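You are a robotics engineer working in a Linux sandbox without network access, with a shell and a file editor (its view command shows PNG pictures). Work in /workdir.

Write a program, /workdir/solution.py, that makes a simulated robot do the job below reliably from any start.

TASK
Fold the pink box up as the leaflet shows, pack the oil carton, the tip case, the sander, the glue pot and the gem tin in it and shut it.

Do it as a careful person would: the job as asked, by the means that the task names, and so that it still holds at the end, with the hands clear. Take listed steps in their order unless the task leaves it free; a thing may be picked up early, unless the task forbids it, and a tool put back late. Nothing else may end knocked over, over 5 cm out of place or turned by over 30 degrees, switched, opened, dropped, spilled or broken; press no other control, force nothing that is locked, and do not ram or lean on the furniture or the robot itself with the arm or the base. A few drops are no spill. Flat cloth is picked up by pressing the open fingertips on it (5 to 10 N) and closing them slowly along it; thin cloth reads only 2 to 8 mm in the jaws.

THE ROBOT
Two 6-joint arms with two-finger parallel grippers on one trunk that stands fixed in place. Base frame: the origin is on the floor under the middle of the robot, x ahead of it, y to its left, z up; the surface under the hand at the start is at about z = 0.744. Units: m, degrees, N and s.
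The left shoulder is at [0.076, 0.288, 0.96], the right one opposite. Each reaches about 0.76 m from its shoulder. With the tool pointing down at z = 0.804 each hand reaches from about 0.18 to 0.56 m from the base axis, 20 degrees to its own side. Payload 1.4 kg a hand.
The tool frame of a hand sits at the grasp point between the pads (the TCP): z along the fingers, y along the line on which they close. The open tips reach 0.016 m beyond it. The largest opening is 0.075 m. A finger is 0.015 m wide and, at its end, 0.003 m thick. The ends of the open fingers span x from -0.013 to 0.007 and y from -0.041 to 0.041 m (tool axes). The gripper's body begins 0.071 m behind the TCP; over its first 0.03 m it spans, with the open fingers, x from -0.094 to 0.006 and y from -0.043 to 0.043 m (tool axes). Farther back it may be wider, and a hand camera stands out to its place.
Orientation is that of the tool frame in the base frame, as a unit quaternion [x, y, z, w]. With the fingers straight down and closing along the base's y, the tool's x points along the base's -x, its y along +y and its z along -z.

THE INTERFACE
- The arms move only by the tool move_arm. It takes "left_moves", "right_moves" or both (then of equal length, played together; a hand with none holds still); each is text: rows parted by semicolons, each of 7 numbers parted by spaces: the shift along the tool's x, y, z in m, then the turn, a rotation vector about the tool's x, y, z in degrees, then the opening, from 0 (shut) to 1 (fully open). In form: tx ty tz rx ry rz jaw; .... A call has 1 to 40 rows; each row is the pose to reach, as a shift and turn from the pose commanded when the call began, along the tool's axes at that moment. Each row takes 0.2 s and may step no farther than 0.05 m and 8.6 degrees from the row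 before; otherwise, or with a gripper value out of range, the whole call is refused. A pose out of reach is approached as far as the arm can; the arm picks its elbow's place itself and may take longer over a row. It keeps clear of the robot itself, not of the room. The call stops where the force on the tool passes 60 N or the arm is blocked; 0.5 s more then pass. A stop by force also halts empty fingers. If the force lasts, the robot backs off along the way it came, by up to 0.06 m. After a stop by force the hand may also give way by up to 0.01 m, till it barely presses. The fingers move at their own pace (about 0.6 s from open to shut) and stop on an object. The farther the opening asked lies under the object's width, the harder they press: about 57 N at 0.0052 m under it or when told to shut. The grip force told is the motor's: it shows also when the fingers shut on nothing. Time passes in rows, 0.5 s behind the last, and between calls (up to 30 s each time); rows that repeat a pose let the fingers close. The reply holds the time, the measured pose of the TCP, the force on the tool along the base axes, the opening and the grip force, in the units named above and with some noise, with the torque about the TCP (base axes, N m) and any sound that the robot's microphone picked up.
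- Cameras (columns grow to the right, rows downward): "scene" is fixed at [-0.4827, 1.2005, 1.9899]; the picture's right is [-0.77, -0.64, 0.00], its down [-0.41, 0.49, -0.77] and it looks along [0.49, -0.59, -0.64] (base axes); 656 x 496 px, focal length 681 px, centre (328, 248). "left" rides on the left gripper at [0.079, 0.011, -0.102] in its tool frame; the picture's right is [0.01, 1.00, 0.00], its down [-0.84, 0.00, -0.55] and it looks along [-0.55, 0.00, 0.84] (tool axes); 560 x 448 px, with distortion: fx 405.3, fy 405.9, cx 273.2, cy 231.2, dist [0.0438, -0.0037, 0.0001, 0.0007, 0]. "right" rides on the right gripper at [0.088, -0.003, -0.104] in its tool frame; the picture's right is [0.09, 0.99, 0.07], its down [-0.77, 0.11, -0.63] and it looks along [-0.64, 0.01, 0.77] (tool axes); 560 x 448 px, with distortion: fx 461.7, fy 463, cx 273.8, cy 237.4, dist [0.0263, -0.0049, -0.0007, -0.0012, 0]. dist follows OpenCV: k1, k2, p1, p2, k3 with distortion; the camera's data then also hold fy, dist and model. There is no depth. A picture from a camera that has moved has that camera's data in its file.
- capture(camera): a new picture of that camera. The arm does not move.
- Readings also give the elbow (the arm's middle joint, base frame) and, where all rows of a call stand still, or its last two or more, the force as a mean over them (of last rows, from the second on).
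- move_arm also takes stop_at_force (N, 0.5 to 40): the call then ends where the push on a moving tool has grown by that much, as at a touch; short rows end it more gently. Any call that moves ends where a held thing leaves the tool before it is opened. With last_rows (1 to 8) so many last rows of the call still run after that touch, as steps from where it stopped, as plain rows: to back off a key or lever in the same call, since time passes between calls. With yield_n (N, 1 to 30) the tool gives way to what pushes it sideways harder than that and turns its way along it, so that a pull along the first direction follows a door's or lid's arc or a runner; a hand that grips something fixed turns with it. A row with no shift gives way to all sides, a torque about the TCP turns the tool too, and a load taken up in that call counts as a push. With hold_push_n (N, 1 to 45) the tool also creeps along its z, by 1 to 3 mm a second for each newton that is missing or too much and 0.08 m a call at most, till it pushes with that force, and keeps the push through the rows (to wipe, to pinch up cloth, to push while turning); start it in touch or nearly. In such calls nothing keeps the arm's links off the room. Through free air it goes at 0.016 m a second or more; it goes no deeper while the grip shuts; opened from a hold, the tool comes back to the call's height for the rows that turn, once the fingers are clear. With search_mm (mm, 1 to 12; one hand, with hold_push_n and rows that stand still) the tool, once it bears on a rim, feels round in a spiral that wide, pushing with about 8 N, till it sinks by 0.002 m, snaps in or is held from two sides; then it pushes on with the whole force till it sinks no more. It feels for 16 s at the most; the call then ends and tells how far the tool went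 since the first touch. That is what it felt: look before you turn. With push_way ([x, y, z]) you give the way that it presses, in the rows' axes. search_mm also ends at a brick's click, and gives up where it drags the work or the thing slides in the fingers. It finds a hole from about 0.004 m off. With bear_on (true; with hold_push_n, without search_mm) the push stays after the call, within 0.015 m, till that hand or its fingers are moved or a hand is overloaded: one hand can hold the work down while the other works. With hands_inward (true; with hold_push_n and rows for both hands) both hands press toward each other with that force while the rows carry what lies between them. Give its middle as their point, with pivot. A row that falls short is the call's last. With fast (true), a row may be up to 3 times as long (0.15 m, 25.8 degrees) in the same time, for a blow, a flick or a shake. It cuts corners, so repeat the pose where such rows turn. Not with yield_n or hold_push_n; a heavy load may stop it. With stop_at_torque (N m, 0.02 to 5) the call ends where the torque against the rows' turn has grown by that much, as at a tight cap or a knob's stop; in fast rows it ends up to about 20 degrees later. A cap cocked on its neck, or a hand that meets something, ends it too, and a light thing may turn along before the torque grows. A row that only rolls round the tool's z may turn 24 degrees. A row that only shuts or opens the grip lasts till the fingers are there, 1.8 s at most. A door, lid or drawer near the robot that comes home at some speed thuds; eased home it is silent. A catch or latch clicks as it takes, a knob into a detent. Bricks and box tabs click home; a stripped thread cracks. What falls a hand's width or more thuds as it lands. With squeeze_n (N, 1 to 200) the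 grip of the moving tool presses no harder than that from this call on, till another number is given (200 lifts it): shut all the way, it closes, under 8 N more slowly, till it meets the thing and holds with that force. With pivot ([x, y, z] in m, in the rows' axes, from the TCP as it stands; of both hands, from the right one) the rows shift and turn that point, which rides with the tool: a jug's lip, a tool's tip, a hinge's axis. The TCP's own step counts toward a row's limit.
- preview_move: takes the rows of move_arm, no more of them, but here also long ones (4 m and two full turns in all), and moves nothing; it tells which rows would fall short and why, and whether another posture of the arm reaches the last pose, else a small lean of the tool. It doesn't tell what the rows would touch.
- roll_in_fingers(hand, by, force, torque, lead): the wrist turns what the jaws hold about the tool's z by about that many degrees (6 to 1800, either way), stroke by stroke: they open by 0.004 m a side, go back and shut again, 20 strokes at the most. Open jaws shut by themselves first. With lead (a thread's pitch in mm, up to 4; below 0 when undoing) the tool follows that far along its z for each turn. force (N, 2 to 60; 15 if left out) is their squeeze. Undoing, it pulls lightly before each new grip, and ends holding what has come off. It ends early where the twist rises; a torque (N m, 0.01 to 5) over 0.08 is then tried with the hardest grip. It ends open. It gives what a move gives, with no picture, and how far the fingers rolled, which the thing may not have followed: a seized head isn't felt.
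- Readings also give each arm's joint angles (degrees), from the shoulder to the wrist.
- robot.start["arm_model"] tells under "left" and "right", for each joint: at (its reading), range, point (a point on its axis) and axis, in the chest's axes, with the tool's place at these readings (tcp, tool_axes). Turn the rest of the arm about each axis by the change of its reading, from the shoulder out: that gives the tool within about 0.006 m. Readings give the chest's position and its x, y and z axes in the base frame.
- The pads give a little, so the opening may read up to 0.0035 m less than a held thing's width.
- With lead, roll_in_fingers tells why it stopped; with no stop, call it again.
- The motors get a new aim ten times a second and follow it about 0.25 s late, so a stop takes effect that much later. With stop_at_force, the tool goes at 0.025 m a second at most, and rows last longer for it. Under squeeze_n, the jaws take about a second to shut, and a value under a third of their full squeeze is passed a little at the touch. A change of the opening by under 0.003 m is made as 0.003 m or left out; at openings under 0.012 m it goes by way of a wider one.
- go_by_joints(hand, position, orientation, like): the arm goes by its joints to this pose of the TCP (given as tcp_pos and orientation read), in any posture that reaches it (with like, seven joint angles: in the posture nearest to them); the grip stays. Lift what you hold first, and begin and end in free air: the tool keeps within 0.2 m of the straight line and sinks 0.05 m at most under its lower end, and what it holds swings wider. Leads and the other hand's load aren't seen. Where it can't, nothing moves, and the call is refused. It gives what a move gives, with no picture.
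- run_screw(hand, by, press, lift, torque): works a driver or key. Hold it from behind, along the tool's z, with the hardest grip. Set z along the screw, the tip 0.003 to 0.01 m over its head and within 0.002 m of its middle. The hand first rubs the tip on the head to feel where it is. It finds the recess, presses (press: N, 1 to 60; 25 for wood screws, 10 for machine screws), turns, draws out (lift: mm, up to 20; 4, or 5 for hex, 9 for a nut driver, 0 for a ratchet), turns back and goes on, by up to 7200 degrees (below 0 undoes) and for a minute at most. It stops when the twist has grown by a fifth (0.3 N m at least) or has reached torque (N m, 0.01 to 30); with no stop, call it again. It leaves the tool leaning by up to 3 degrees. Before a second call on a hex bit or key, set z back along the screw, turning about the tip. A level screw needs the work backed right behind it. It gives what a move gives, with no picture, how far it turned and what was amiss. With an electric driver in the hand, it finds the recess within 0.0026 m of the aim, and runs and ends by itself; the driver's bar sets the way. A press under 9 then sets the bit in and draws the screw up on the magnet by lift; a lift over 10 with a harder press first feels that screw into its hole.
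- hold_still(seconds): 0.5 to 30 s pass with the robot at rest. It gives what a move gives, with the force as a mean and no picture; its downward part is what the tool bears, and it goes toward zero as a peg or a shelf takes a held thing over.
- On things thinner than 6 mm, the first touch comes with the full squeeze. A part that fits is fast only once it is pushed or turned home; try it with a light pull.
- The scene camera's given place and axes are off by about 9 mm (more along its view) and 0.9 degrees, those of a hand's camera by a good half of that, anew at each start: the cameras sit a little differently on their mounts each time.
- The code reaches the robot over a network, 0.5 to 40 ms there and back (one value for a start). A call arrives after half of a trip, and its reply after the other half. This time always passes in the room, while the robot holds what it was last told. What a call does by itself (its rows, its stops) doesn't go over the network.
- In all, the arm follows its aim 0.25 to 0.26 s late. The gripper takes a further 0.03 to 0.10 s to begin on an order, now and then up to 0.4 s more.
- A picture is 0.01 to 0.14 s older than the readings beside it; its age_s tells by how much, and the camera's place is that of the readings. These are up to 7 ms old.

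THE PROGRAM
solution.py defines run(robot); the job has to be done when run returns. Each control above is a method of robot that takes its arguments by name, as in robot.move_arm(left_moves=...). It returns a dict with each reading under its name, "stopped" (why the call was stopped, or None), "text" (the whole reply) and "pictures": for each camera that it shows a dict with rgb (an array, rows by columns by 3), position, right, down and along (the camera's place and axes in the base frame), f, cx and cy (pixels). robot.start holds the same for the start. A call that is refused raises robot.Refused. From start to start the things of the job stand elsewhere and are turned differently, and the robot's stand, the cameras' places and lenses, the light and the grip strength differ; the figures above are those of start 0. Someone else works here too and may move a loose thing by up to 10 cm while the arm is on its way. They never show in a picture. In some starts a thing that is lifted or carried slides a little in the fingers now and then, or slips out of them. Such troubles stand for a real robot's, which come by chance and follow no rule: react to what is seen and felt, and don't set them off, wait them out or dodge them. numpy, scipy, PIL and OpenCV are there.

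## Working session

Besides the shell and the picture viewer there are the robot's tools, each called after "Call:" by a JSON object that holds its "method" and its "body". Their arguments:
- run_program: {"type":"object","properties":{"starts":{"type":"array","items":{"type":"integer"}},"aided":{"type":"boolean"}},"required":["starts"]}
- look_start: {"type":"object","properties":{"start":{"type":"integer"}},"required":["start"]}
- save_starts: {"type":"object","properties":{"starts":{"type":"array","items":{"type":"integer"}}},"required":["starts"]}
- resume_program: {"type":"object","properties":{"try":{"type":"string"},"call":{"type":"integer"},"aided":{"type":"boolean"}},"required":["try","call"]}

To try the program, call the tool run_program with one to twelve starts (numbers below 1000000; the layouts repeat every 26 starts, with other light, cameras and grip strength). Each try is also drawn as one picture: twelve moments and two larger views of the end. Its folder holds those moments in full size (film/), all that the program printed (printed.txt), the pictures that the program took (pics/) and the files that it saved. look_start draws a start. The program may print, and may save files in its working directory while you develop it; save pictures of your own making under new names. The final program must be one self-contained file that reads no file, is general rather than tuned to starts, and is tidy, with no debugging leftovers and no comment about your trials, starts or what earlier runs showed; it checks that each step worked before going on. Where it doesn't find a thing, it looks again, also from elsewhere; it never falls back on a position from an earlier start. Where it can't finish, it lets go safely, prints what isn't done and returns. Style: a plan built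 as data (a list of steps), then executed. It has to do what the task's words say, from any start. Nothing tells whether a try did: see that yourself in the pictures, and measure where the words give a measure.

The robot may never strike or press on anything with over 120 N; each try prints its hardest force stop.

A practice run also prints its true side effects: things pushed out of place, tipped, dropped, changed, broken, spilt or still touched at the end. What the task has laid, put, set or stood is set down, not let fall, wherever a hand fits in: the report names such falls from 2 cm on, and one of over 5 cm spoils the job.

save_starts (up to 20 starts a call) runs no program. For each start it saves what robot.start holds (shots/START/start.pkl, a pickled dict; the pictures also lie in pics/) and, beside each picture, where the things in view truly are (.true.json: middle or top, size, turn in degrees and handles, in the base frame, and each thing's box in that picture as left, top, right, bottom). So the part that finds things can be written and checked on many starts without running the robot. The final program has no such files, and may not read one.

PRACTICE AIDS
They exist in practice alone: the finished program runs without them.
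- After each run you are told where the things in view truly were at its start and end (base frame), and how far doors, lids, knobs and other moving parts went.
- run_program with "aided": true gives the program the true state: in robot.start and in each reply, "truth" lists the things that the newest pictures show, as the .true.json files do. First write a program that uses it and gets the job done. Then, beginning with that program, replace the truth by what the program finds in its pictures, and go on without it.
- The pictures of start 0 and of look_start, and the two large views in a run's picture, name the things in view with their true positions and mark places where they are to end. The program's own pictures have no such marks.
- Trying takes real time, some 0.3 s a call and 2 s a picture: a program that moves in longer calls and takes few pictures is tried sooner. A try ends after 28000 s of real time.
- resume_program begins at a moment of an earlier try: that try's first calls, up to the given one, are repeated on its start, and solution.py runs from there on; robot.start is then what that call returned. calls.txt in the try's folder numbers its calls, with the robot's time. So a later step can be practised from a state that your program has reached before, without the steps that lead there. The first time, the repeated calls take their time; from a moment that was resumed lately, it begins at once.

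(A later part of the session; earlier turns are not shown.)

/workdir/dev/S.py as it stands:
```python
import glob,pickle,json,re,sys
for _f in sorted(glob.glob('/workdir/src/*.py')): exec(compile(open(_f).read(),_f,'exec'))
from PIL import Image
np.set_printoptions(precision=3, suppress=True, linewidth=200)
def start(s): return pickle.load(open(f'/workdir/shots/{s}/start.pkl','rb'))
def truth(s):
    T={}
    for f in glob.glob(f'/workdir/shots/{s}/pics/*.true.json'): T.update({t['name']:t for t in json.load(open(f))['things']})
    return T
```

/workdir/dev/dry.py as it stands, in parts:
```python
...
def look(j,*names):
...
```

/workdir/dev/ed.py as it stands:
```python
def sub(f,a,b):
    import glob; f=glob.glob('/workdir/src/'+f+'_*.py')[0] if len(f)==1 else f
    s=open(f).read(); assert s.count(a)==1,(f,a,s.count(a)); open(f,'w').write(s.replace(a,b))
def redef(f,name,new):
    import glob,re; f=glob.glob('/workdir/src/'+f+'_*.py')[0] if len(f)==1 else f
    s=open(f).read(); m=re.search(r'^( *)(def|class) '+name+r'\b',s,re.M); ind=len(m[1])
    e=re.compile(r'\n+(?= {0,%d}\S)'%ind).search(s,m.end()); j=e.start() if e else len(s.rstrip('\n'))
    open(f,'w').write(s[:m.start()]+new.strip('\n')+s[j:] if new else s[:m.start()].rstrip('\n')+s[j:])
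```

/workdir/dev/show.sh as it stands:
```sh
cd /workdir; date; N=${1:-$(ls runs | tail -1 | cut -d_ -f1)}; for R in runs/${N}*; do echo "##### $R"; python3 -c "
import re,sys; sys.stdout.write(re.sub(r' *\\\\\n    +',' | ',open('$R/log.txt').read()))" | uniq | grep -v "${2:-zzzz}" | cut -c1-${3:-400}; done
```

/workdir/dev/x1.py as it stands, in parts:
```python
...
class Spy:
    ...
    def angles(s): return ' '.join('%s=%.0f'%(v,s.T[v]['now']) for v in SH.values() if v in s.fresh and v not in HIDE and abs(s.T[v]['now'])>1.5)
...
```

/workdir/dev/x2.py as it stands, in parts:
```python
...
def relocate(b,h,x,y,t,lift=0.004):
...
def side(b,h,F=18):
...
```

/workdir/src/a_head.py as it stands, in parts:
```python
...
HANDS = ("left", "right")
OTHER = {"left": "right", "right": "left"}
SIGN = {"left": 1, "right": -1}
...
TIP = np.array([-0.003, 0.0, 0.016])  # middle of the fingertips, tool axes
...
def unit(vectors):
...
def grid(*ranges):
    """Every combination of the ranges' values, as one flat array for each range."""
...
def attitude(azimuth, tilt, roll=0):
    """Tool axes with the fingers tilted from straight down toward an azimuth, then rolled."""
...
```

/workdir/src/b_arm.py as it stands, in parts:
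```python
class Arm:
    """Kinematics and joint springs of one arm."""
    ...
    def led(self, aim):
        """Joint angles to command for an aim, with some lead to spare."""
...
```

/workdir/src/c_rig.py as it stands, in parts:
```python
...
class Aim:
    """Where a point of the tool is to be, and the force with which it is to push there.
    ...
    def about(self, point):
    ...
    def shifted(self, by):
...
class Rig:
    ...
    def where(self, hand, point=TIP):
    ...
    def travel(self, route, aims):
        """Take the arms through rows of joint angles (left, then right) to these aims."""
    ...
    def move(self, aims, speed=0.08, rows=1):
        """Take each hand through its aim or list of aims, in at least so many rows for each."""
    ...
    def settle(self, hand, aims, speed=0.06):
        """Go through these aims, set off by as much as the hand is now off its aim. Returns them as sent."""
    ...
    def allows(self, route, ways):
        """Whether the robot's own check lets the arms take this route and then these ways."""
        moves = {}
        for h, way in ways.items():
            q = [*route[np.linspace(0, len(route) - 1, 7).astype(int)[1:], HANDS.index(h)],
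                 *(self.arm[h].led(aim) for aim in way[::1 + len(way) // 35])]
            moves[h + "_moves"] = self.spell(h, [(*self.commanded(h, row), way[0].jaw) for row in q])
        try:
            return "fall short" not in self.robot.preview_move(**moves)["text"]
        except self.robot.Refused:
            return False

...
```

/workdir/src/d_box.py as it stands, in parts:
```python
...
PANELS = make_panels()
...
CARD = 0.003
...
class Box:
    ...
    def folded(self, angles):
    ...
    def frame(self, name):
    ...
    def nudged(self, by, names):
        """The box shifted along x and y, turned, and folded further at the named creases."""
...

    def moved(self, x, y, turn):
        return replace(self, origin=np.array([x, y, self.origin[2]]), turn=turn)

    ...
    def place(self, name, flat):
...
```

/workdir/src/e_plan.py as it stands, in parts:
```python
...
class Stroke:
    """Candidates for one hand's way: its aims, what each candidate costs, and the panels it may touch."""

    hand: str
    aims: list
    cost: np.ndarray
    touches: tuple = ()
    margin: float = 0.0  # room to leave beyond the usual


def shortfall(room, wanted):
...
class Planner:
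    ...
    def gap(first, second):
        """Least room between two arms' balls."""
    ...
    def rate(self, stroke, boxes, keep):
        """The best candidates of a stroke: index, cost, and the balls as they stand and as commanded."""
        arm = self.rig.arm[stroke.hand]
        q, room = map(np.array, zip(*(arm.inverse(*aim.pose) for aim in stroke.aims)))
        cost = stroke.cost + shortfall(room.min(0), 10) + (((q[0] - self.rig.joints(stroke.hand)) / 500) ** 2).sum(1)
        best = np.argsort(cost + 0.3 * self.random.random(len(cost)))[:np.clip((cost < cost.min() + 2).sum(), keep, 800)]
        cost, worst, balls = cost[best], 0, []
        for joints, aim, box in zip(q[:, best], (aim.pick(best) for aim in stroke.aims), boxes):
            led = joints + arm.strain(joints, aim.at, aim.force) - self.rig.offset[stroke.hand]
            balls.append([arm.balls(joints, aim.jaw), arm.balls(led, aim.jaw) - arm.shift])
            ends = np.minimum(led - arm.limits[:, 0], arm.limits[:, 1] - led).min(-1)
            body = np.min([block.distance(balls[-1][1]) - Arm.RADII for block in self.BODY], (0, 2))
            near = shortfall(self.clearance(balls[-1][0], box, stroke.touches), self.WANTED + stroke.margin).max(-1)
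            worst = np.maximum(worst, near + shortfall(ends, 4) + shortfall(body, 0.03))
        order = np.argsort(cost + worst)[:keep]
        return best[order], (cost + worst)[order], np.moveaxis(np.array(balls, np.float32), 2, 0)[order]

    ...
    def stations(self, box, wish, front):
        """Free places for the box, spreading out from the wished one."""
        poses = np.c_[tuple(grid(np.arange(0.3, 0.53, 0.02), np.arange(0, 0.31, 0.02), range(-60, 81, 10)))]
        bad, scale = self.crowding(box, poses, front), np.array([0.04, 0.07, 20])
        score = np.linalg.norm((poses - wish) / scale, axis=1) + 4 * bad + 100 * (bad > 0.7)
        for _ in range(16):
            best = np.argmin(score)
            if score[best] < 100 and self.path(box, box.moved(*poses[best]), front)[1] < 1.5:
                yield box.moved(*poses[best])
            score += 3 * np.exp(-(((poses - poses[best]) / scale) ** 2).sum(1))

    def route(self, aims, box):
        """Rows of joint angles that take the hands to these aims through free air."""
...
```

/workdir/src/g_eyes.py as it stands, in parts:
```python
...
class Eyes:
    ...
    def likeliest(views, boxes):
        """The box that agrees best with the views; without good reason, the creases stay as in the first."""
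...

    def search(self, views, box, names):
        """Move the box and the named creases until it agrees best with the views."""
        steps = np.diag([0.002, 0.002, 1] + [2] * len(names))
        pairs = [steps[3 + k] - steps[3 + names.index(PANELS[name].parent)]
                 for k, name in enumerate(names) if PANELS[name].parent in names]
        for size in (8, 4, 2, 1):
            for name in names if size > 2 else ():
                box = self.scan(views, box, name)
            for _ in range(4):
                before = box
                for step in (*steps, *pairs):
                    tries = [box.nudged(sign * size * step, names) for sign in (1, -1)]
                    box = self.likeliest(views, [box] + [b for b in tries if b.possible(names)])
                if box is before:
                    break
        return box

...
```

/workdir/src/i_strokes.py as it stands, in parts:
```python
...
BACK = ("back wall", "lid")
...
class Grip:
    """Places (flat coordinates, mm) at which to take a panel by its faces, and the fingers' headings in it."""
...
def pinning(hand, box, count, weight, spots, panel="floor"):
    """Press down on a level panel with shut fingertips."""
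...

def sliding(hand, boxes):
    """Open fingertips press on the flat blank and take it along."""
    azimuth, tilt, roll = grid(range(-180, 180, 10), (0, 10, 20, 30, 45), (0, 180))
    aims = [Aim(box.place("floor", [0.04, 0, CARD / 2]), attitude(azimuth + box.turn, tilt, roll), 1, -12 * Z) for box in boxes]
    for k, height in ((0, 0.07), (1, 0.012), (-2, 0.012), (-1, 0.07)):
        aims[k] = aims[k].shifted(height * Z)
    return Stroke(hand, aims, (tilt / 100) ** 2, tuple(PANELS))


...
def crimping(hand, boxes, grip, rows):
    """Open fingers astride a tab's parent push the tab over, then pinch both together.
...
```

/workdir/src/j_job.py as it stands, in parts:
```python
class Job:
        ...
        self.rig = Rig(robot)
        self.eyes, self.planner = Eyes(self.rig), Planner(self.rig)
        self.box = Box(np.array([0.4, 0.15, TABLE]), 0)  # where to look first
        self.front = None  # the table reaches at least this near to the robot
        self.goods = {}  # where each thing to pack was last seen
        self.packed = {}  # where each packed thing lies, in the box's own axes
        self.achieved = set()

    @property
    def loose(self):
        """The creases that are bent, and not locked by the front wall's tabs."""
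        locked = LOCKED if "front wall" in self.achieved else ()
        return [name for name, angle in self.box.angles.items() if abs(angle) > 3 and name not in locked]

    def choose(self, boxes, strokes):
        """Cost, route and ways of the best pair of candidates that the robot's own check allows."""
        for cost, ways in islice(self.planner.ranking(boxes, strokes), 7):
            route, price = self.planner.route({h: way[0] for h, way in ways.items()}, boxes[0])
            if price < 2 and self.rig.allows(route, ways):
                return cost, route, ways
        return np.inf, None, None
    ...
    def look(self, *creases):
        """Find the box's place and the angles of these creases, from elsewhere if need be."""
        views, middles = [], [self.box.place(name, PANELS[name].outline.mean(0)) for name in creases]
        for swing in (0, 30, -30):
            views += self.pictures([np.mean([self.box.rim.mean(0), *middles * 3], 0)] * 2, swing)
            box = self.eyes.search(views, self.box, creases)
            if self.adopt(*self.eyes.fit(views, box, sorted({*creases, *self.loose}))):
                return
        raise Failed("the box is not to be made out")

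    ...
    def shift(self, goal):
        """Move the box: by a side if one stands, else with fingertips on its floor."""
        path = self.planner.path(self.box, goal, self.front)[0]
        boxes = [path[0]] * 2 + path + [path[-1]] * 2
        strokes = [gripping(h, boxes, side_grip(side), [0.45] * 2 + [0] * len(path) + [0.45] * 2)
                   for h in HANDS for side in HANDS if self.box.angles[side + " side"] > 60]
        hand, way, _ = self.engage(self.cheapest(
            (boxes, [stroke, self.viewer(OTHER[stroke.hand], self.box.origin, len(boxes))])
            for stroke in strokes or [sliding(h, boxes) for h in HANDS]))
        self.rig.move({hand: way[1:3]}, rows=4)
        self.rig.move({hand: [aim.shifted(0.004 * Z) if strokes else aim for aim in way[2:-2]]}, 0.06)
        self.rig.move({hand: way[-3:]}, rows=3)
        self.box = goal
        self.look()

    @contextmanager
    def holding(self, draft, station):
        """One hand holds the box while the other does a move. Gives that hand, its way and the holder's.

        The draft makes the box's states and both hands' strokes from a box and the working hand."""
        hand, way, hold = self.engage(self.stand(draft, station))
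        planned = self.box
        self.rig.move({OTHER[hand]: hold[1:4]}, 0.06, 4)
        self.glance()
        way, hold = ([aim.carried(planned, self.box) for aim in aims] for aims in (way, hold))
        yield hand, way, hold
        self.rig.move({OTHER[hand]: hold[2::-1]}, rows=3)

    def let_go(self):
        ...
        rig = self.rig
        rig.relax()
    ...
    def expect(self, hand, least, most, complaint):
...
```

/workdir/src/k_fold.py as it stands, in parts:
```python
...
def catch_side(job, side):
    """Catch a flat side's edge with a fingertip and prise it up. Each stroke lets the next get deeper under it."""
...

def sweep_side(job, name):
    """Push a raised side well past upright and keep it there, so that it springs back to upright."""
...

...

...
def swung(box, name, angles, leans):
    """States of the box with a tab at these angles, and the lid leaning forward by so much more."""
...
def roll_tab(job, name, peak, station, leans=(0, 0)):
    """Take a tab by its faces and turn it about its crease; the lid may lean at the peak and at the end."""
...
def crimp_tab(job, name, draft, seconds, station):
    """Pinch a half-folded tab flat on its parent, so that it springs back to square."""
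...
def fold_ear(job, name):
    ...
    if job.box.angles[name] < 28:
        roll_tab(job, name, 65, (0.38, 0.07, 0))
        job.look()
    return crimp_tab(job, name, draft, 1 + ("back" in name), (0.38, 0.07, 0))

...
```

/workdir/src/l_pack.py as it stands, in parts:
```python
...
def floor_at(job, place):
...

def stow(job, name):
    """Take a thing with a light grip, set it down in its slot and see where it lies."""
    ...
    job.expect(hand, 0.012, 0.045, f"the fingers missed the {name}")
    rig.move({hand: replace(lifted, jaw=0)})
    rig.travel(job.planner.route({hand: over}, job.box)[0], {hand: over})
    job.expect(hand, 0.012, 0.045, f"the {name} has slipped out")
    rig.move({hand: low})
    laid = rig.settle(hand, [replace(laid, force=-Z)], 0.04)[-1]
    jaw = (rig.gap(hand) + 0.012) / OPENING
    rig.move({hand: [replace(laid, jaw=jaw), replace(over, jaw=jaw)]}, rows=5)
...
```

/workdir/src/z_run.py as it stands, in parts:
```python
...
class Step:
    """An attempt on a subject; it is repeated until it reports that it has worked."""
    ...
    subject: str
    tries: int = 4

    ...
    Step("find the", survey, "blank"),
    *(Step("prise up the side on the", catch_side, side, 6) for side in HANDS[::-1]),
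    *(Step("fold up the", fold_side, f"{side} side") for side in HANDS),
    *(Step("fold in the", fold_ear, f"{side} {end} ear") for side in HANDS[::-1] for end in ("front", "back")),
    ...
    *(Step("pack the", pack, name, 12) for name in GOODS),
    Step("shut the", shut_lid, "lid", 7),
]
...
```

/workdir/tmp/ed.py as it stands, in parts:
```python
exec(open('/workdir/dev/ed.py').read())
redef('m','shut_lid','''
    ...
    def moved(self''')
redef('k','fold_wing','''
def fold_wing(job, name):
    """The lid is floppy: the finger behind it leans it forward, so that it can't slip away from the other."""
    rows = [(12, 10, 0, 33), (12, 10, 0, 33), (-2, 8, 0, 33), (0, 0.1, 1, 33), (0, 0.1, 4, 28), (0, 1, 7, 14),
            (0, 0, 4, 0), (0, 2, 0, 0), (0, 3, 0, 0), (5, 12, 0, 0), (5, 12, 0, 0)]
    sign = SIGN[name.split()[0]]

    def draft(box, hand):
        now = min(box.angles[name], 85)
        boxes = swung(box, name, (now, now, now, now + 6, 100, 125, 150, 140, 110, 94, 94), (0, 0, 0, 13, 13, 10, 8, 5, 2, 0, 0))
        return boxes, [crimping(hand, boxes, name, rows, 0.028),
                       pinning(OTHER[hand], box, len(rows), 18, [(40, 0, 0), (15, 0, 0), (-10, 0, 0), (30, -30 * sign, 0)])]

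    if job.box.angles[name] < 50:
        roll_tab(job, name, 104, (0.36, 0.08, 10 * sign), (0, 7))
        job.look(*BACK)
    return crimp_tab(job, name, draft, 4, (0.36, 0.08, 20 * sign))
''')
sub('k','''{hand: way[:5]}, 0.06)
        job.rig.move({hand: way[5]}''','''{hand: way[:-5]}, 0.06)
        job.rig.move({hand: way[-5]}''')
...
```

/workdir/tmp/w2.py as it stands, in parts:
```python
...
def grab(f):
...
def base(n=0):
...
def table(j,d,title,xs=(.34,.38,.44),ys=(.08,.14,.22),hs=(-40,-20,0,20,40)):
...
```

```bash
cd /workdir; python3 - <<'E'
exec(open('dev/ed.py').read())
sub('e',"    margin: float = 0.0  # room to leave beyond the usual\n","    margin: float = 0.0  # room to leave beyond the usual\n    boxes: list = ()  # states of the box to keep clear of, in place of those of the move\n")
sub('e',"for aim in stroke.aims), boxes):","for aim in stroke.aims), stroke.boxes or boxes):")
sub('i',"def sliding(hand, boxes):",'''def propping(hand, box, leant, count, weight):
    """Pin the floor from where the gripper's body stops the lid, once that leans as in the second state."""
    stroke = pinning(hand, box, count, weight, [(0, v, 0) for v in (0, 30, -30)])
    (turn, shift), back, (tcp, axes) = leant.frame("lid"), box.frame("floor")[0][:, 0], stroke.aims[-1].pose
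    balls = (tcp[:, None] + Arm.GRIPPER[:, :3] @ np.swapaxes(axes, 1, 2) - shift) @ turn
    room = np.where(balls[..., 0] < 0.275, balls[..., 2] - Arm.GRIPPER[:, 3], 1).min(1) / -(back @ turn[:, 2])
    return replace(stroke, aims=[replace(aim, at=aim.at + np.outer(room, back)) for aim in stroke.aims], boxes=[box] * count,
                   cost=stroke.cost + ((room - 0.06) / 0.08) ** 2 + 100 * (room > 0.064))


def sliding(hand, boxes):''')
redef('k','fold_wing','''
def fold_wing(job, name):
    """The lid is floppy: the finger behind it leans it on the other hand, so that it can't slip away."""
    rows = [(12, 10, 0, 36), (12, 10, 0, 36), (-2, 8, 0, 36), (0, 0.1, 0, 36), (0, 0.1, 0.7, 34), (0, 0.1, 1.7, 32),
            (0, 0.1, 3.5, 26), (0, 1, 6, 14), (0, 0, 4, 0), (0, 2, 0, 0), (0, 3, 0, 0), (5, 12, 0, 0), (5, 12, 0, 0)]
    sign = SIGN[name.split()[0]]

    def draft(box, hand):
        now, upright = min(box.angles[name], 80), 90 - sum(box.angles[crease] for crease in BACK)
        boxes = swung(box, name, (now, now, now, now, now / 2 + 43, 86, 103, 125, 150, 140, 110, 94, 94),
                      np.r_[0, 0, 0, np.add([26, 29, 31, 29, 24, 18, 12, 7, 4, 4], upright)])
        return boxes, [crimping(hand, boxes, Grip(name, [(190, sign * 117, 0)], -125 * sign, 35), rows),
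                       propping(OTHER[hand], box, boxes[8], len(rows), 18)]

    if job.box.angles[name] < 50:
        roll_tab(job, name, 106, (0.38, 0.08, 5 * sign), (0, 14))
        job.look(*BACK)
    return crimp_tab(job, name, draft, 4, (0.36, 0.1, 20 * sign))
''')
E
cat > tmp/w5.py <<'E'
exec(open('tmp/w2.py').read().split("def job(a)")[0])
def job(a):
    name,bw,lid=a; j=base(); j.box=j.box.folded({name:59,'back wall':bw,'lid':lid,**({'left wing':92} if 'right' in name else {})}); sign=SIGN[name.split()[0]]
    table(j,grab(lambda:fold_wing(j,name)),str(a),xs=(.35,.40),hs=np.array((10,20,30,40,60))*sign)
import multiprocessing as mp; mp.Pool(2).map(job,[(w+' wing',*p) for p in ((49,45),(50,50)) for w in HANDS],1)
E
python3 tmp/w5.py; python3 dev/mk.py 091_start17:496 'D.verbose=("fold_wing",); D.brief=True; D.tries=1; D.snap=("scene","hand"); D.stop="right wing"'
```

```text
('left wing', 49, 45)
  x0.35 l0.1 l0.1   -    -    -  | l0.5 l0.1 l0.1   -    -  | l0.8 l0.4 l0.2 l0.3   - 
  x0.40 l0.5 l0.2   -  l3.5   -  | l0.8 l0.2 l0.2   -    -  | l1.8 l0.9 l0.7 l1.5   - 
('right wing', 49, 45)
  x0.35 r3.5 r0.3 r3.1   -    -  | r0.4 r0.2 r0.5 r0.4   -  | r0.2 r0.2 r0.2 r0.2   - 
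  x0.40 r3.8 r0.4 r0.2 r3.1 r3.2 | r3.1 r0.2 r0.2 r0.2 r0.8 | r3.8 r0.2 r0.2 r0.2 r0.6
('left wing', 50, 50)
  x0.35 l1.0 l0.4   -    -    -  | l0.7 l0.4 l0.2   -    -  | l1.5 l0.8 l0.5 l1.7   - 
  x0.40 l1.1 l0.4   -  l4.8   -  | l1.5 l0.4 l0.3   -    -  | l3.2 l1.1 l1.2 l2.6   - 
('right wing', 50, 50)
  x0.35 r4.3 r1.5 r3.9   -    -  | r1.8 r1.8 r2.0 r2.0   -  | r1.7 r1.8 r1.8 r1.8   - 
  x0.40 r5.1 r1.8 r1.8 r4.7 r4.7 | r2.1 r1.8 r1.8 r1.7 r2.2 | r1.7 r1.8 r1.8 r1.8 r2.3
```

Call:
{"method": "resume_program", "body": {"try": "091_start17", "call": 496, "aided": true}}

```text
start 17: the program ran to its end; ended at 799 s after 67 calls; force stops 0; side effects: none; picture: runs/096_start17/film.png
truly, at the start (base frame, m): pink box middle [0.422, 0.049, 0.739], turned -132.0 degrees; oil carton middle [0.434, -0.371, 0.756], turned 170.0 degrees; pink box inside top [0.423, 0.048, 0.741], turned -132.0 degrees; tip case middle [0.403, -0.318, 0.755], turned 20.0 degrees; sander middle [0.375, -0.247, 0.757], turned 11.0 degrees; glue pot middle [0.316, -0.201, 0.755], turned -33.0 degrees; gem tin middle [0.351, -0.139, 0.756], turned -28.0 degrees; pink box right front ear middle [0.265, 0.027, 0.739], turned to -0.0 degrees (shut 90.0, open 0.0); pink box right side middle [0.342, -0.042, 0.739], turned to 0.0 degrees (shut 90.0, open 0.0); kit goods board middle [0.361, -0.268, 0.742], turned -152.0 degrees; pink box front wall middle [0.346, 0.116, 0.739], turned to -0.0 degrees (shut 90.0, open 0.0); pink box wall top middle [0.326, 0.134, 0.739], turned to -0.0 degrees (shut 90.0, open 0.0); pink box inner wall middle [0.306, 0.152, 0.739], turned to 0.0 degrees (shut 90.0, open 0.0); pink box right back ear middle [0.417, -0.108, 0.739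], turned to 0.0 degrees (shut 90.0, open 0.0); pink box back wall middle [0.497, -0.018, 0.739], turned to -0.0 degrees (shut 90.0, open 0.0); pink box left front ear middle [0.425, 0.207, 0.739], turned to -0.0 degrees (shut 90.0, open 0.0)
truly, at the end (base frame, m): pink box middle [0.385, 0.225, 0.739], turned -68.0 degrees; oil carton middle [0.434, -0.371, 0.756], turned 170.0 degrees; pink box inside top [0.387, 0.226, 0.741], turned -68.0 degrees; tip case middle [0.403, -0.318, 0.755], turned 20.0 degrees; sander middle [0.375, -0.247, 0.757], turned 11.0 degrees; glue pot middle [0.316, -0.201, 0.755], turned -33.0 degrees; gem tin middle [0.351, -0.139, 0.756], turned -28.0 degrees; pink box left lid wing middle [0.432, 0.343, 0.847], turned to 93.7 degrees (shut 90.0, open 0.0); pink box lid flap middle [0.479, 0.264, 0.936], turned to -1.7 degrees (shut 90.0, open 0.0); pink box wall top middle [0.317, 0.198, 0.788], turned to 84.0 degrees (shut 90.0, open 0.0); pink box inner wall middle [0.321, 0.199, 0.764], turned to 95.1 degrees (shut 90.0, open 0.0); pink box front wall middle [0.314, 0.196, 0.763], turned to 89.4 degrees (shut 90.0, open 0.0); pink box left side middle [0.349, 0.315, 0.763], turned to 89.7 degrees (shut 90.0, open 0.0); pink box lid middle [0.483, 0.265, 0.845], turned to 47.3 degrees (shut 90.0, open 0.0); pink box right side middle [0.422, 0.136, 0.763], turned to 90.8 degrees (shut 90.0, open 0.0); pink box left back ear middle [0.426, 0.317, 0.763], turned to 91.3 degrees (shut 90.0, open 0.0)
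truly, parts that move: pink box right front ear turns from 90 (shut) to 0 (open) degrees: -0 at the start, -0 to -0 on the way, -0 at the end; pink box right side turns from 90 (shut) to 0 (open) degrees: 0 at the start, 0 to 90.8 on the way, 90.8 at the end; pink box front wall turns from 90 (shut) to 0 (open) degrees: -0 at the start, -0 to 89.4 on the way, 89.4 at the end; pink box wall top turns from 90 (shut) to 0 (open) degrees: -0 at the start, -0 to 84 on the way, 84 at the end; pink box inner wall turns from 90 (shut) to 0 (open) degrees: 0 at the start, 0 to 95.1 on the way, 95.1 at the end; pink box right back ear turns from 90 (shut) to 0 (open) degrees: 0 at the start, 0 to 91.1 on the way, 91 at the end; pink box back wall turns from 90 (shut) to 0 (open) degrees: -0 at the start, -0 to 60.3 on the way, 45.9 at the end; pink box left front ear turns from 90 (shut) to 0 (open) degrees: -0 at the start, -0 to -0 on the way, -0 at the end
```

```bash
cd /workdir && bash dev/show.sh "" zzz 400; python3 dev/V.py 096_start17 4 0.62 15 17 19 21 16 18 20 22
```

```text
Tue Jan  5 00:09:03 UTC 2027
##### runs/096_start17
== left wing #496 t752 cpu0
 > fold_wing #496
  .stand left 0.8,- rej0 1s
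     -2,-1,-2 RS=91 LBE=91 RBE=91 FW=89 IW=95 BW=49 LID=50 LW=60 | 4,2,8 | -3,1,-1  \
  glance v9 0.60 (370,228,20) d -10,3,1,0.2 LS=90/90 RS=90/91 LFE=90/? RFE=90/? LBE=89/91 RBE=88/91 FW=90/89 WT=90/84 IW=90/95 BW=48/49 LID=52/49 LW=62/60
     -1,-1,-1 LS=90 WT=84 | -0,0,1 | 0,-0,-2 | 13,1,1 BW=57 | 17,4,2 LID=47 LW=65 | 18,5,3 LW=74 | 14,4,3 LW=91 | 4,-2,4 BW=60 LW=120 | -2,-1,1 BW=56 LID=51 LW=172 FL=-5 | gap 4.8
     0,-0,-1 BW=48 LW=136 FL=-2 | 0,0,-1 LID=48 LW=105 | 0,0,-1 LW=94 | 1,-0,-0 | 6,0,7 | 2,-3,-1 | 1,-5,-3  \
  look v44 0.78 (375,226,22) d -10,1,1,0.4 RBE=85/? BW=43/? LW=93/94
== end #563 t799 cpu2
```

View /workdir/tmp/a.png

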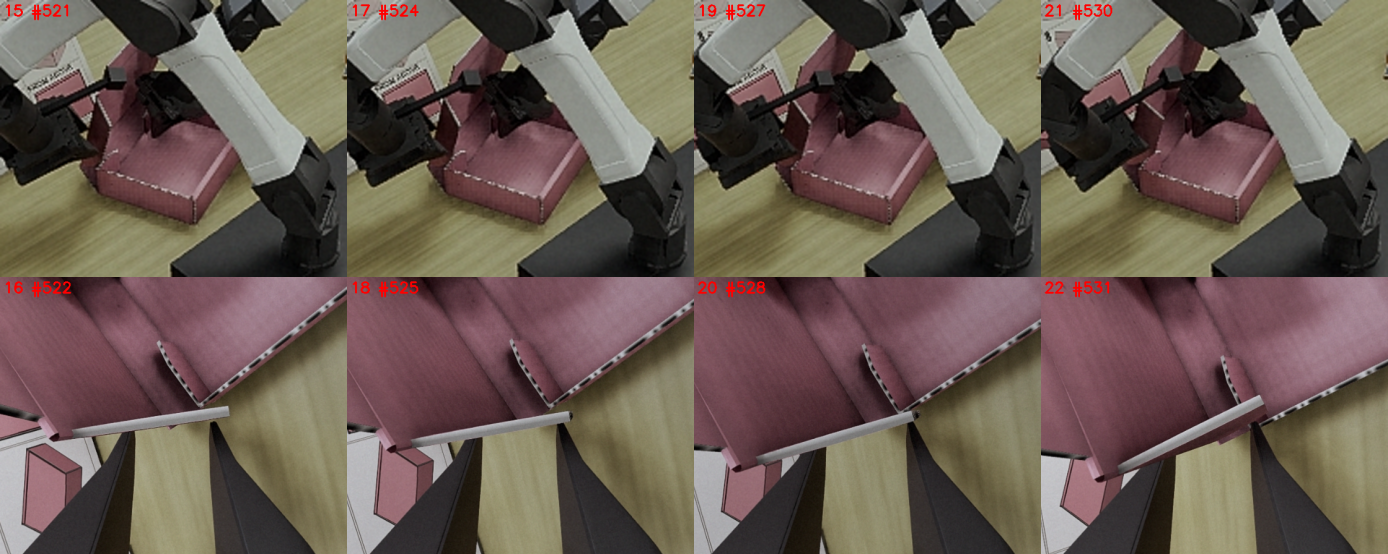

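```bash
cd /workdir; python3 - <<'E'
exec(open('dev/ed.py').read())
sub('k',"propping(OTHER[hand], box, boxes[8], len(rows), 18)","propping(OTHER[hand], box.folded(dict.fromkeys(BACK, 45)), boxes[3], len(rows), 18)")
sub('i',"[0.032]","[0.03]")
E
cat > tmp/c1.py <<'E'
exec(open('tmp/w2.py').read().split("def job(a)")[0])
def job(side):
    j=base(); j.box=j.box.folded(dict.fromkeys(PANELS,0))
    table(j,grab(lambda:catch_side(j,side)),side,xs=(.34,.38,.43,.48),ys=(.04,.12,.22),hs=(-40,-20,0,20,50,80))
import multiprocessing as mp; mp.Pool(2).map(job,HANDS,1)
E
python3 tmp/c1.py; grep -A12 -m1 '== left side' runs/084_start13/log.txt | cut -c1-150; cat dev/dry.py
```

```text
left
  x0.34 l0.1 l0.0 l0.0 l0.1   -    -  | l0.1 l0.0 l0.0 l0.3   -    -  | l0.1 l0.1 l0.1 l0.2   -    - 
  x0.38 l0.1 l0.0 l0.0 l0.0 l0.2 l1.6 | l0.1 l0.0 l0.0 l0.0 l0.3 l3.0 | l0.1 l0.1 l0.1 l0.1 l3.8   - 
  x0.43 l0.3 l0.0 l0.0 l0.0 l0.1 l0.4 | l0.3 l0.0 l0.0 l0.0 l0.1 l0.5 | l0.3 l0.1 l0.1 l0.1 l0.1 l1.3
  x0.48   -  l0.1 l0.0 l0.0 l0.1 l0.4 |   -  l0.1 l0.0 l0.1 l0.1 l0.1 |   -  l0.3 l0.1 l0.1 l0.1 l0.2
right
  x0.34 r0.7 r0.1 r0.0 r0.0 r0.3   -  | r0.7 r0.1 r0.0 r0.0 r0.7   -  | r0.7 r0.1 r0.1 r0.1   -    - 
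  x0.38 r0.1 r0.0 r0.0 r0.0 r0.3   -  | r0.1 r0.0 r0.0 r0.0 r1.6   -  | r0.1 r0.1 r0.4 r0.3   -    - 
  x0.43 r0.0 r0.0 r0.0 r0.0   -    -  | r0.0 r0.0 r0.0 r0.1   -    -  | r0.1 r0.0 r0.2 r0.4   -    - 
  x0.48 r0.0 r0.0 r0.0 r0.1   -    -  | r0.1 r0.0 r0.1 r0.3   -    -  | r0.1 r0.3 r0.6   -    -    - 
== left side #41 t31 cpu5
 > catch_side #41
  .stand left 0.4,- rej0 1s
  glance v28 0.75 (437,224,78) d 1,-7,1,0.0 
  glance v31 0.73 (450,221,76) d -1,-7,1,-0.2 LS=15/12
  glance v34 0.76 (448,223,75) d 1,-7,1,-0.9 LS=33/32
  look v37 0.76 (448,224,75) d 1,-7,1,-1.1 
 > sweep_side #63
  .stand left 0.6,- rej0 0s
  glance v40 0.81 (448,224,75) d -0,-8,1,-1.1 
  look v43 0.82 (449,225,75) d 1,-7,1,-0.2 LS=86/86 LFE=-12/-13 LBE=-12/-13
== right side #78 t94 cpu7
 > catch_side #78
"""kinematic dry run: python3 dev/dry.py START.. ; perfect robot and eyes"""
import os,sys; os.environ['OMP_NUM_THREADS']=os.environ['OPENBLAS_NUM_THREADS']='1'
exec(open('/workdir/dev/S.py').read()); import time
class Fake:
    class Refused(Exception): pass
    def __init__(s,n): s.start=start(n); s.r={k:v for k,v in s.start.items()}; s.r.update(stopped=None,text='click')
    def move_arm(s,**kw):
        s.r=dict(s.r)
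        for h in HANDS:
            rows=kw[h+'_moves'].split(';'); v=np.array(rows[-1].split(),float); R=Rotation.from_quat(s.r[h+'_orientation'])
            s.r[h+'_tcp_pos']=s.r[h+'_tcp_pos']+R.apply(v[:3]); s.r[h+'_orientation']=(R*Rotation.from_rotvec(np.radians(v[3:6]))).as_quat(); s.r[h+'_gripper_width']=max(v[6]*.075,.0034)
        s.r['t']+=.2*len(rows)+.5; return s.r
    def hold_still(s,seconds): s.r['t']+=seconds; return s.r
    def preview_move(s,**kw): return {'text':''}
    def capture(s,camera): return s.start
def S(a,k=1,d=0): return ','.join(('%.'+str(d)+'f')%(x*k) for x in np.ravel(a))
def world(n):
    j=Job(Fake(n)); T=truth(n); b=T['pink box']; j.adopt(Box(np.array(b['centre']),wrap(b['yaw']+90)),1); z=j.planner.table; j.front=j.box.rim[:,0].min()
    V=[j.eyes.take(c) for c in ('scene','right')]; t=T.get('kit goods board')
    if t: sz=np.array(t['size'])/2*[1,1,0]; board=Block(rot(Z,t['yaw']),np.r_[t.get('centre',t.get('top'))[:2],z],-sz,sz+(BOARD+GOOD)*Z)
    else: board=find_board(V,z)
    if n==3: board=Block(rot(Z,52),np.array([.41,-.135,z]),-np.array([.15,.06,0]),np.array([.15,.06,.024]))
    j.planner.obstacles={'board':board,**find_leaflet(V[:1],z)}; j.achieved.add('blank'); j.T=T; return j
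def look(j,*names):
    for k in names:
        if k.endswith('side') and j.box.angles[k]<20: j.box=j.box.folded({k:40})
Job.look=look; Job.glance=look
OUT=[]; _e=Job.engage; _s=Job.shift; _r=Planner.ranking; _st=Job.stand
def ranking(p,*a):
    p.n=getattr(p,'n',0)+1; p.c=9
    for r in _r(p,*a): p.c=r[0]; yield r
def engage(j,c): OUT.append('%s%.1f'%(list(c[2] or '-')[0][0],c[0])); return _e(j,c)
def shift(j,g): OUT.append('[%s,%.0f'%(S(g.origin[:2],100),g.turn)); _s(j,g); OUT[-1]+=']'
Planner.ranking,Job.engage,Job.shift=ranking,engage,shift
def why(j,boxes,strokes):
    c,ways=next(j.planner.ranking(boxes,strokes)); B={}; P=j.planner; print('cost %.2f'%c)
    for s in strokes:
        h=s.hand; arm=j.rig.arm[h]; out=[]; B[h]=[]
        for a,box in zip(ways[h],boxes):
            q,room=arm.inverse(*a.pose); bl=arm.balls(q,a.jaw); B[h].append(bl); cl=P.clearance(bl,box,s.touches); J=np.minimum(q-arm.limits[:,0],arm.limits[:,1]-q)
            out.append((room,J.argmin()+1 if abs(J.min()-room)<1e-6 else 0,cl.min()*1000,cl.argmin(),1000*min((k.distance(bl)-Arm.RADII).min() for k in P.BODY)))
        o=np.array(out); i,k,m=o[:,0].argmin(),o[:,2].argmin(),o[:,4].argmin()
        print('   ',h,'z',S(ways[h][1].axes[:,2],1,1),'x',S(ways[h][1].axes[:,0],1,1),'room %.0f J%d @%d'%(o[i,0],o[i,1],i),'clear %.0f ball%d @%d'%(o[k,2],o[k,3],k),'body %.0f @%d'%(o[m,4],m))
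    if len(B)>1: g=P.gap(*map(np.array,B.values())); print('    gap %.0f @%d'%(g.min()*1000,g.argmin()))
    return ways
def dry(n):
    j=world(n); t=time.time(); OUT.clear()
    for step in [s for s in PLAN[1:] if s.subject not in GOODS]:
        OUT.append('|'+''.join(w[0] for w in step.subject.upper().split()))
        try: step.attempt(j,step.subject)
        except Failed as e: OUT.append('FAIL'); j.box=j.box.folded({'back wall':49,'lid':44} if step.subject=='back wall' else dict.fromkeys(FRONT if step.subject=='front wall' else [step.subject],88))
        j.achieved.add(step.subject)
    print(n,*OUT,'n%d cpu%.0f t%.0f'%(j.planner.n,time.time()-t,j.rig.reply['t']),flush=True)
if __name__=='__main__' and sys.argv[0].endswith('dry.py'):
    import multiprocessing as mp; mp.Pool(2).map(dry,list(map(int,sys.argv[1:])),1)
```

```bash
cd /workdir && for s in 0 3 17 22 5 11; do echo "## $s"; sed -n '/== right front ear/,/== front wall/p' runs/091_start$s/log.txt | sed -E 's/ +(look|glance) v[0-9]+ [0-9.]+ \([^)]*\) d [-0-9,.]+//; s/ +.stand (l|r)[a-z]+ .*/\1/; s/ > (roll|fold)_[a-z]+ #[0-9]+/\1/; s/== (.)[a-z]+ (.)[a-z]+ ear.*/\n\1\2:/; s/ +/ /g' | tr '\n' ' ' | sed -E 's/ +/ /g; s/ ([lr][fb]:)/\n \1/g' ; echo; done
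```

```text
## 0

 rf: roll shift to 380,80 0 r RFE=35/35 fold r gap 0.0 RFE=40/41 fold r gap 3.6 RFE=91/92
 rb: roll r RBE=36/35 fold r LFE=-5/-7 RFE=87/92 gap 5.0 RBE=91/92
 lf: roll l RS=86/84 LFE=-8/-7 RFE=92/92 LS=81/82 RS=84/84 LFE=36/35 fold l RFE=89/92 gap 0.0 LS=84/85 LFE=46/48 fold l gap 3.8 LFE=91/92
 lb: roll l RFE=93/92 LBE=37/35 fold l LS=81/85 RS=87/84 gap 5.3 LS=83/84 LBE=92/92 == front wall #296 t425 cpu42 
## 3

 rf: roll shift to 380,120 10 r RFE=36/35 fold r gap 4.2 RFE=90/90
 rb: roll r RBE=36/35 fold r gap 4.9 RBE=93/94
 lf: roll l LFE=39/35 fold l LFE=35/35 gap 17.4 LFE=57/57 fold l gap 2.9 LFE=90/91 fold l gap 3.5 LFE=94/95
 lb: roll l LBE=36/35 fold l gap 5.5 LBE=94/93 == front wall #284 t399 cpu38 
## 17

 rf: roll shift to 380,60 0 LS=83/84 r RFE=36/35 fold r RBE=-11/-8 gap 3.7 RFE=91/91
 rb: roll r RBE=34/35 fold r gap 5.3 RBE=92/91
 lf: roll l LFE=40/35 fold l LFE=35/35 gap 0.0 LS=86/86 LFE=40/41 fold l RFE=88/91 gap 2.5 LFE=92/94 fold l gap 4.6 LS=83/83 LFE=97/97 RFE=91/91
 lb: roll l LBE=36/35 fold l gap 5.6 RFE=96/91 LBE=92/92 == front wall #309 t442 cpu43 
## 22

 rf: roll shift to 380,180 10 r RFE=36/35 fold r gap 4.3 RFE=90/90
 rb: roll l RBE=36/36 fold r RBE=34/36 gap 4.9 RS=83/84 RBE=92/92
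 lf: roll l RS=86/84 LS=80/80 RS=83/84 LFE=36/35 fold shift to 440,200 10 l gap 4.9 LS=83/83 LFE=91/91
 lb: roll l LBE=36/35 fold l gap 5.7 LBE=94/94 == front wall #334 t478 cpu56 
## 5

 rf: roll r RBE=-8/-7 RFE=36/35 fold r gap 4.0 RFE=91/91
 rb: roll r RBE=36/35 fold shift to 380,80 0 LS=78/81 r RFE=87/91 gap 5.5 RFE=91/91 RBE=94/95
 lf: roll l LS=77/78 LFE=34/35 fold l gap 2.7 LS=83/83 LFE=90/92 fold l gap 4.7 LFE=94/95
 lb: roll l LBE=36/35 fold l gap 5.5 LBE=94/93 == front wall #268 t379 cpu33 
## 11

 rf: roll shift to 380,160 10 r RFE=37/35 fold r LBE=-4/-7 RBE=-11/? gap 3.8 RFE=92/91 LBE=-7/-7
 rb: roll l !! 171 right hand out of reach, approached as far as the arm can: row 10 (row 10: the arm would meet the other arm; s right back ear: a pose was out of reach !! 174 right hand out of reach, approached as far as the arm can: row 1 (row 1: the arm would meet the other arm; sho !! 185 stopped in row 2 (left hand): the arm was blocked (arm near the other arm); the commanded pose is now the meas roll l LS=69/68 RBE=-8/-8 RBE=37/36 fold r RBE=33/36 gap 3.6 RBE=92/91
 lf: roll l LFE=34/35 fold shift to 440,160 10 l gap 0.0 LS=84/84 LFE=54/54 LBE=-4/-7 fold l RS=82/84 LBE=-7/-7 gap 4.6 LFE=89/91
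 lb: roll l LBE=36/35 fold l RFE=88/91 gap 5.3 LS=81/82 RFE=91/91 LBE=92/92 == front wall #314 t430 cpu50 
```

```bash
cd /workdir && python3 - <<'E'
exec(open('dev/ed.py').read())
sub('c','''            q = [*route[np.linspace(0, len(route) - 1, 7).astype(int)[1:], HANDS.index(h)],
                 *(self.arm[h].led(aim) for aim in way[::1 + len(way) // 35])]''','''            q = [*route[np.linspace(1, len(route) - 1, 14).astype(int), HANDS.index(h)], *map(self.arm[h].led, way)]''')
sub('e','''        """Free places for the box, spreading out from the wished one."""
        poses = np.c_[tuple(grid(np.arange(0.3, 0.53, 0.02), np.arange(0, 0.31, 0.02), range(-60, 81, 10)))]''','''        """Free places for the box, spreading out from the wished one. It can be turned only by a standing side."""
        turns = range(-60, 81, 10) if box.standing else [box.turn]
        poses = np.c_[tuple(grid(np.arange(0.3, 0.53, 0.02), np.arange(0, 0.31, 0.02), turns))]''')
sub('d','''    def moved(self, x, y, turn):''','''    @property
    def standing(self):
        return [side for side in HANDS if self.angles[side + " side"] > 60]

    def moved(self, x, y, turn):''')
sub('j','for h in HANDS for side in HANDS if self.box.angles[side + " side"] > 60]','for h in HANDS for side in self.box.standing]')
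sub('i','''    aims = [Aim(box.place("floor", [0.04, 0, CARD / 2]), attitude(azimuth + box.turn, tilt, roll), 1, -12 * Z) for box in boxes]
''','''    force = 4.5 * unit(boxes[-1].origin - boxes[0].origin) - 12 * Z
    aims = [Aim(box.place("floor", [0.04, 0, CARD / 2]), attitude(azimuth, tilt, roll), 1, force) for box in boxes]
    aims[2] = replace(aims[2], force=force * Z)
''')
sub('j','''            box = self.eyes.search(views, self.box, creases)
''','''            box = self.eyes.search(views, self.eyes.relocate(views[-3:], self.box) if swing else self.box, creases)
''')
sub('g','''    def search(self, views, box, names):''','''    def relocate(self, views, box):
        """Roughly where a box has got to that was moved far."""
        shifts = np.arange(-0.12, 0.13, 0.03)
        return self.likeliest(views, [box.nudged(by, ()) for by in zip(*grid(shifts, shifts, range(-60, 61, 15)))])

    def search(self, views, box, names):''')
sub('k','''def sweep_side(job, name):''','''def catch_early(job, side):
    """The right side is easier to catch while the left lies flat, unless the blank must first be turned."""
    return abs(job.box.turn) > 50 or catch_side(job, side)


def sweep_side(job, name):''')
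sub('z','''    *(Step("prise up the side on the", catch_side, side, 6) for side in HANDS[::-1]),
    *(Step("fold up the", fold_side, f"{side} side") for side in HANDS),''','''    Step("prise up the side on the", catch_early, "right"),
    *(Step("fold up the", fold_side, f"{side} side") for side in HANDS),''')
sub('z','tries: int = 4','tries: int = 7')
sub('z','Step("shut the", shut_lid, "lid", 7),','Step("shut the", shut_lid, "lid"),')
sub('k','    return crimp_tab(job, name, draft, 4, (0.36, 0.1, 20 * sign))','    return job.box.angles[name] > 88 or crimp_tab(job, name, draft, 4, (0.36, 0.1, 20 * sign))')
E
cat > tmp/c2.py <<'E'
exec(open('tmp/w2.py').read().split("def job(a)")[0])
order=[f"{s} {e} ear" for s in HANDS[::-1] for e in ("front","back")]
def job(a):
    k,peak=a; j=base(); j.box=j.box.folded({**dict.fromkeys(PANELS,0),'left side':83,'right side':83,**{e:91 if i<k else -8 for i,e in enumerate(order)}})
    if peak: d=grab(lambda:roll_tab(j,order[k],peak,None))
    else: j.box=j.box.folded({order[k]:50}); d=grab(lambda:fold_ear(j,order[k]))
    table(j,d,str((order[k],peak)),xs=(.38,.44),ys=(.08,.14,.22),hs=(-20,0,10,20))
import multiprocessing as mp; mp.Pool(2).map(job,[(k,p) for k in (0,2) for p in (65,88,0)],1)
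E
python3 tmp/c2.py
```

```text
('right front ear', 88)
  x0.38 r0.5   -  r1.4 r0.0 | r0.2   -    -  r0.2 | r0.5   -    -    - 
  x0.44 r1.3   -  r0.2 r0.0 | r0.7   -  r5.2 r0.0 | r0.3   -    -  r0.7
('right front ear', 65)
  x0.38 r0.5 r0.0 r0.0 r0.0 | r0.2 r0.4 r0.0 r0.0 | r0.5   -  r0.1 r0.0
  x0.44 r0.2 r0.0 r0.0 r0.0 | r0.2 r0.1 r0.0 r0.0 | r0.3 r2.7 r0.0 r0.0
('left front ear', 65)
  x0.38 l0.0 l0.1 l0.3 l0.9 | l0.1 l0.9 l1.0 l1.0 | l0.1 l1.0 l1.0 l5.6
  x0.44 l0.0 l0.0 l0.0 l0.1 | l0.1 l0.1 l0.1 l0.1 | l0.1 l0.1 l0.2 l0.1
('right front ear', 0)
  x0.38 r0.3 r0.2 r0.0 r0.0 | r0.2 r0.1 r0.0 r0.0 | r0.6 r2.4 r0.2 r0.0
  x0.44 r0.0 r0.0 r0.0 r0.0 | r0.1 r0.0 r0.0 r0.0 | l4.8 r0.5 r0.1 r0.1
('left front ear', 88)
  x0.38 l0.0 l0.1 l1.4   -  | l0.1 l0.9 l1.0 l1.5 | l0.1 l1.0 l1.0 l5.6
  x0.44 l0.0 l0.1 l0.7   -  | l0.1 l0.1 l0.1 l1.3 | l0.2 l0.1 l0.2 l0.2
('left front ear', 0)
  x0.38 l0.1 l0.2 l0.3 l1.2 | l0.1 l1.9 l0.8 l1.2 | l0.1 l1.9   -    - 
  x0.44 l0.0 l0.1 l0.0 l0.1 | l0.1 l0.1 l0.1 l0.1 | l0.1 l0.2 l0.2 l0.2
```

```bash
cd /workdir && python3 - <<'E'
exec(open('dev/ed.py').read())
sub('k','crimp_tab(job, name, draft, 1 + ("back" in name), (0.38, 0.07, 0))','crimp_tab(job, name, draft, 2, (0.41, 0.07, 5))')
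sub('k','roll_tab(job, name, 65, (0.38, 0.07, 0))','roll_tab(job, name, 70, (0.42, 0.07, 10))')
sub('l','''    rig.move({hand: replace(lifted, jaw=0)})
    rig.travel(job.planner.route({hand: over}, job.box)[0], {hand: over})
    job.expect(hand, 0.012, 0.045, f"the {name} has slipped out")
    rig.move({hand: low})
    laid = rig.settle(hand, [replace(laid, force=-Z)], 0.04)[-1]
''','''    with carrying(job, hand):
        rig.move({hand: replace(lifted, jaw=0)})
        rig.travel(job.planner.route({hand: over}, job.box)[0], {hand: over})
        job.expect(hand, 0.012, 0.045, f"the {name} has slipped out")
        rig.move({hand: low})
        laid = rig.settle(hand, [replace(laid, force=-Z)], 0.04)[-1]
''')
sub('l','''def stow(job, name):''','''@contextmanager
def carrying(job, hand):
    """If a move fails, lower what the hand holds before it is let go."""
    try:
        yield
    except Failed:
        aim = job.rig.aim[hand].about(TIP)
        if job.rig.gap(hand) > 0.012:
            job.rig.move({hand: replace(aim.shifted((floor_at(job, aim.at) + 0.01 - aim.at[2]) * Z), jaw=0)}, 0.04)
        raise


def stow(job, name):''')
E
python3 dev/mk.py ''; timeout 500 python3 dev/dry.py 20 24 19 22
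```

```text
24 |R |LS l0.1 l0.2 |RS [38,8,0 l0.1] r0.3 r0.0 |RFE r0.3 r0.1 |RBE r0.0 r0.0 |LFE l0.0 l0.1 |LBE l0.1 l0.0 |FW [46,6,0 r0.0] l0.2 l0.3 |BW [44,2,40 r0.0] l1.8 l0.4 |LW l0.4 l0.4 |RW [38,8,-10 r0.2] r0.3 [38,10,-20 r0.2] r0.4 |F r0.6 |L [38,10,60 l0.3] r0.1 n114 cpu42 t621
20 |R |LS l0.4 l0.6 |RS [34,8,0 l0.1] r1.2 r0.0 |RFE [36,4,0 l0.0] r0.3 r0.6 |RBE r0.0 r0.0 |LFE l0.3 l0.9 |LBE l0.0 l0.0 |FW [46,6,-10 r0.0] l0.2 l0.3 |BW [42,12,-40 l0.1] r1.5 r0.3 |LW [44,6,0 l0.2] l0.2 [36,10,20 r0.1] l0.2 |RW [38,8,-10 r0.1] r0.4 [36,10,-20 l0.2] r0.3 |F r0.5 |L [38,10,60 l0.3] r0.1 n142 cpu57 t645
19 |R r0.1 |LS [38,24,-7 l0.1] l0.1 l0.1 |RS [46,22,-20 l0.0] r0.0 |RFE [42,20,-40 l0.0] r0.4 r0.8 |RBE r0.1 [42,20,0 l0.0] l0.4 |LFE l0.1 l0.1 |LBE l0.1 l0.0 |FW l0.5 r1.0 |BW [38,30,-20 l0.1] r1.3 r0.1 |LW [46,14,20 l0.2] l0.2 [34,20,10 l0.3] l0.6 |RW r0.6 [36,22,-20 r0.2] r0.4 |F r0.9 |L [40,18,70 l0.4] r0.8 n144 cpu53 t670
22 |R [38,24,0 l0.1] r0.1 |LS l0.0 l0.0 |RS r0.1 |RFE [42,20,10 l0.0] r0.1 r0.0 |RBE l0.1 l0.2 |LFE l0.1 l0.1 |LBE l0.1 l0.0 |FW r0.6 r0.8 |BW [38,22,40 l0.1] l2.9 l0.7 |LW [38,18,0 l0.1] l1.3 [36,20,40 r0.1] l0.2 |RW [38,18,0 r0.2] r0.3 [38,20,-10 l0.2] r0.4 |F r0.7 |L [42,18,80 l0.5] r0.4 n154 cpu52 t645
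```

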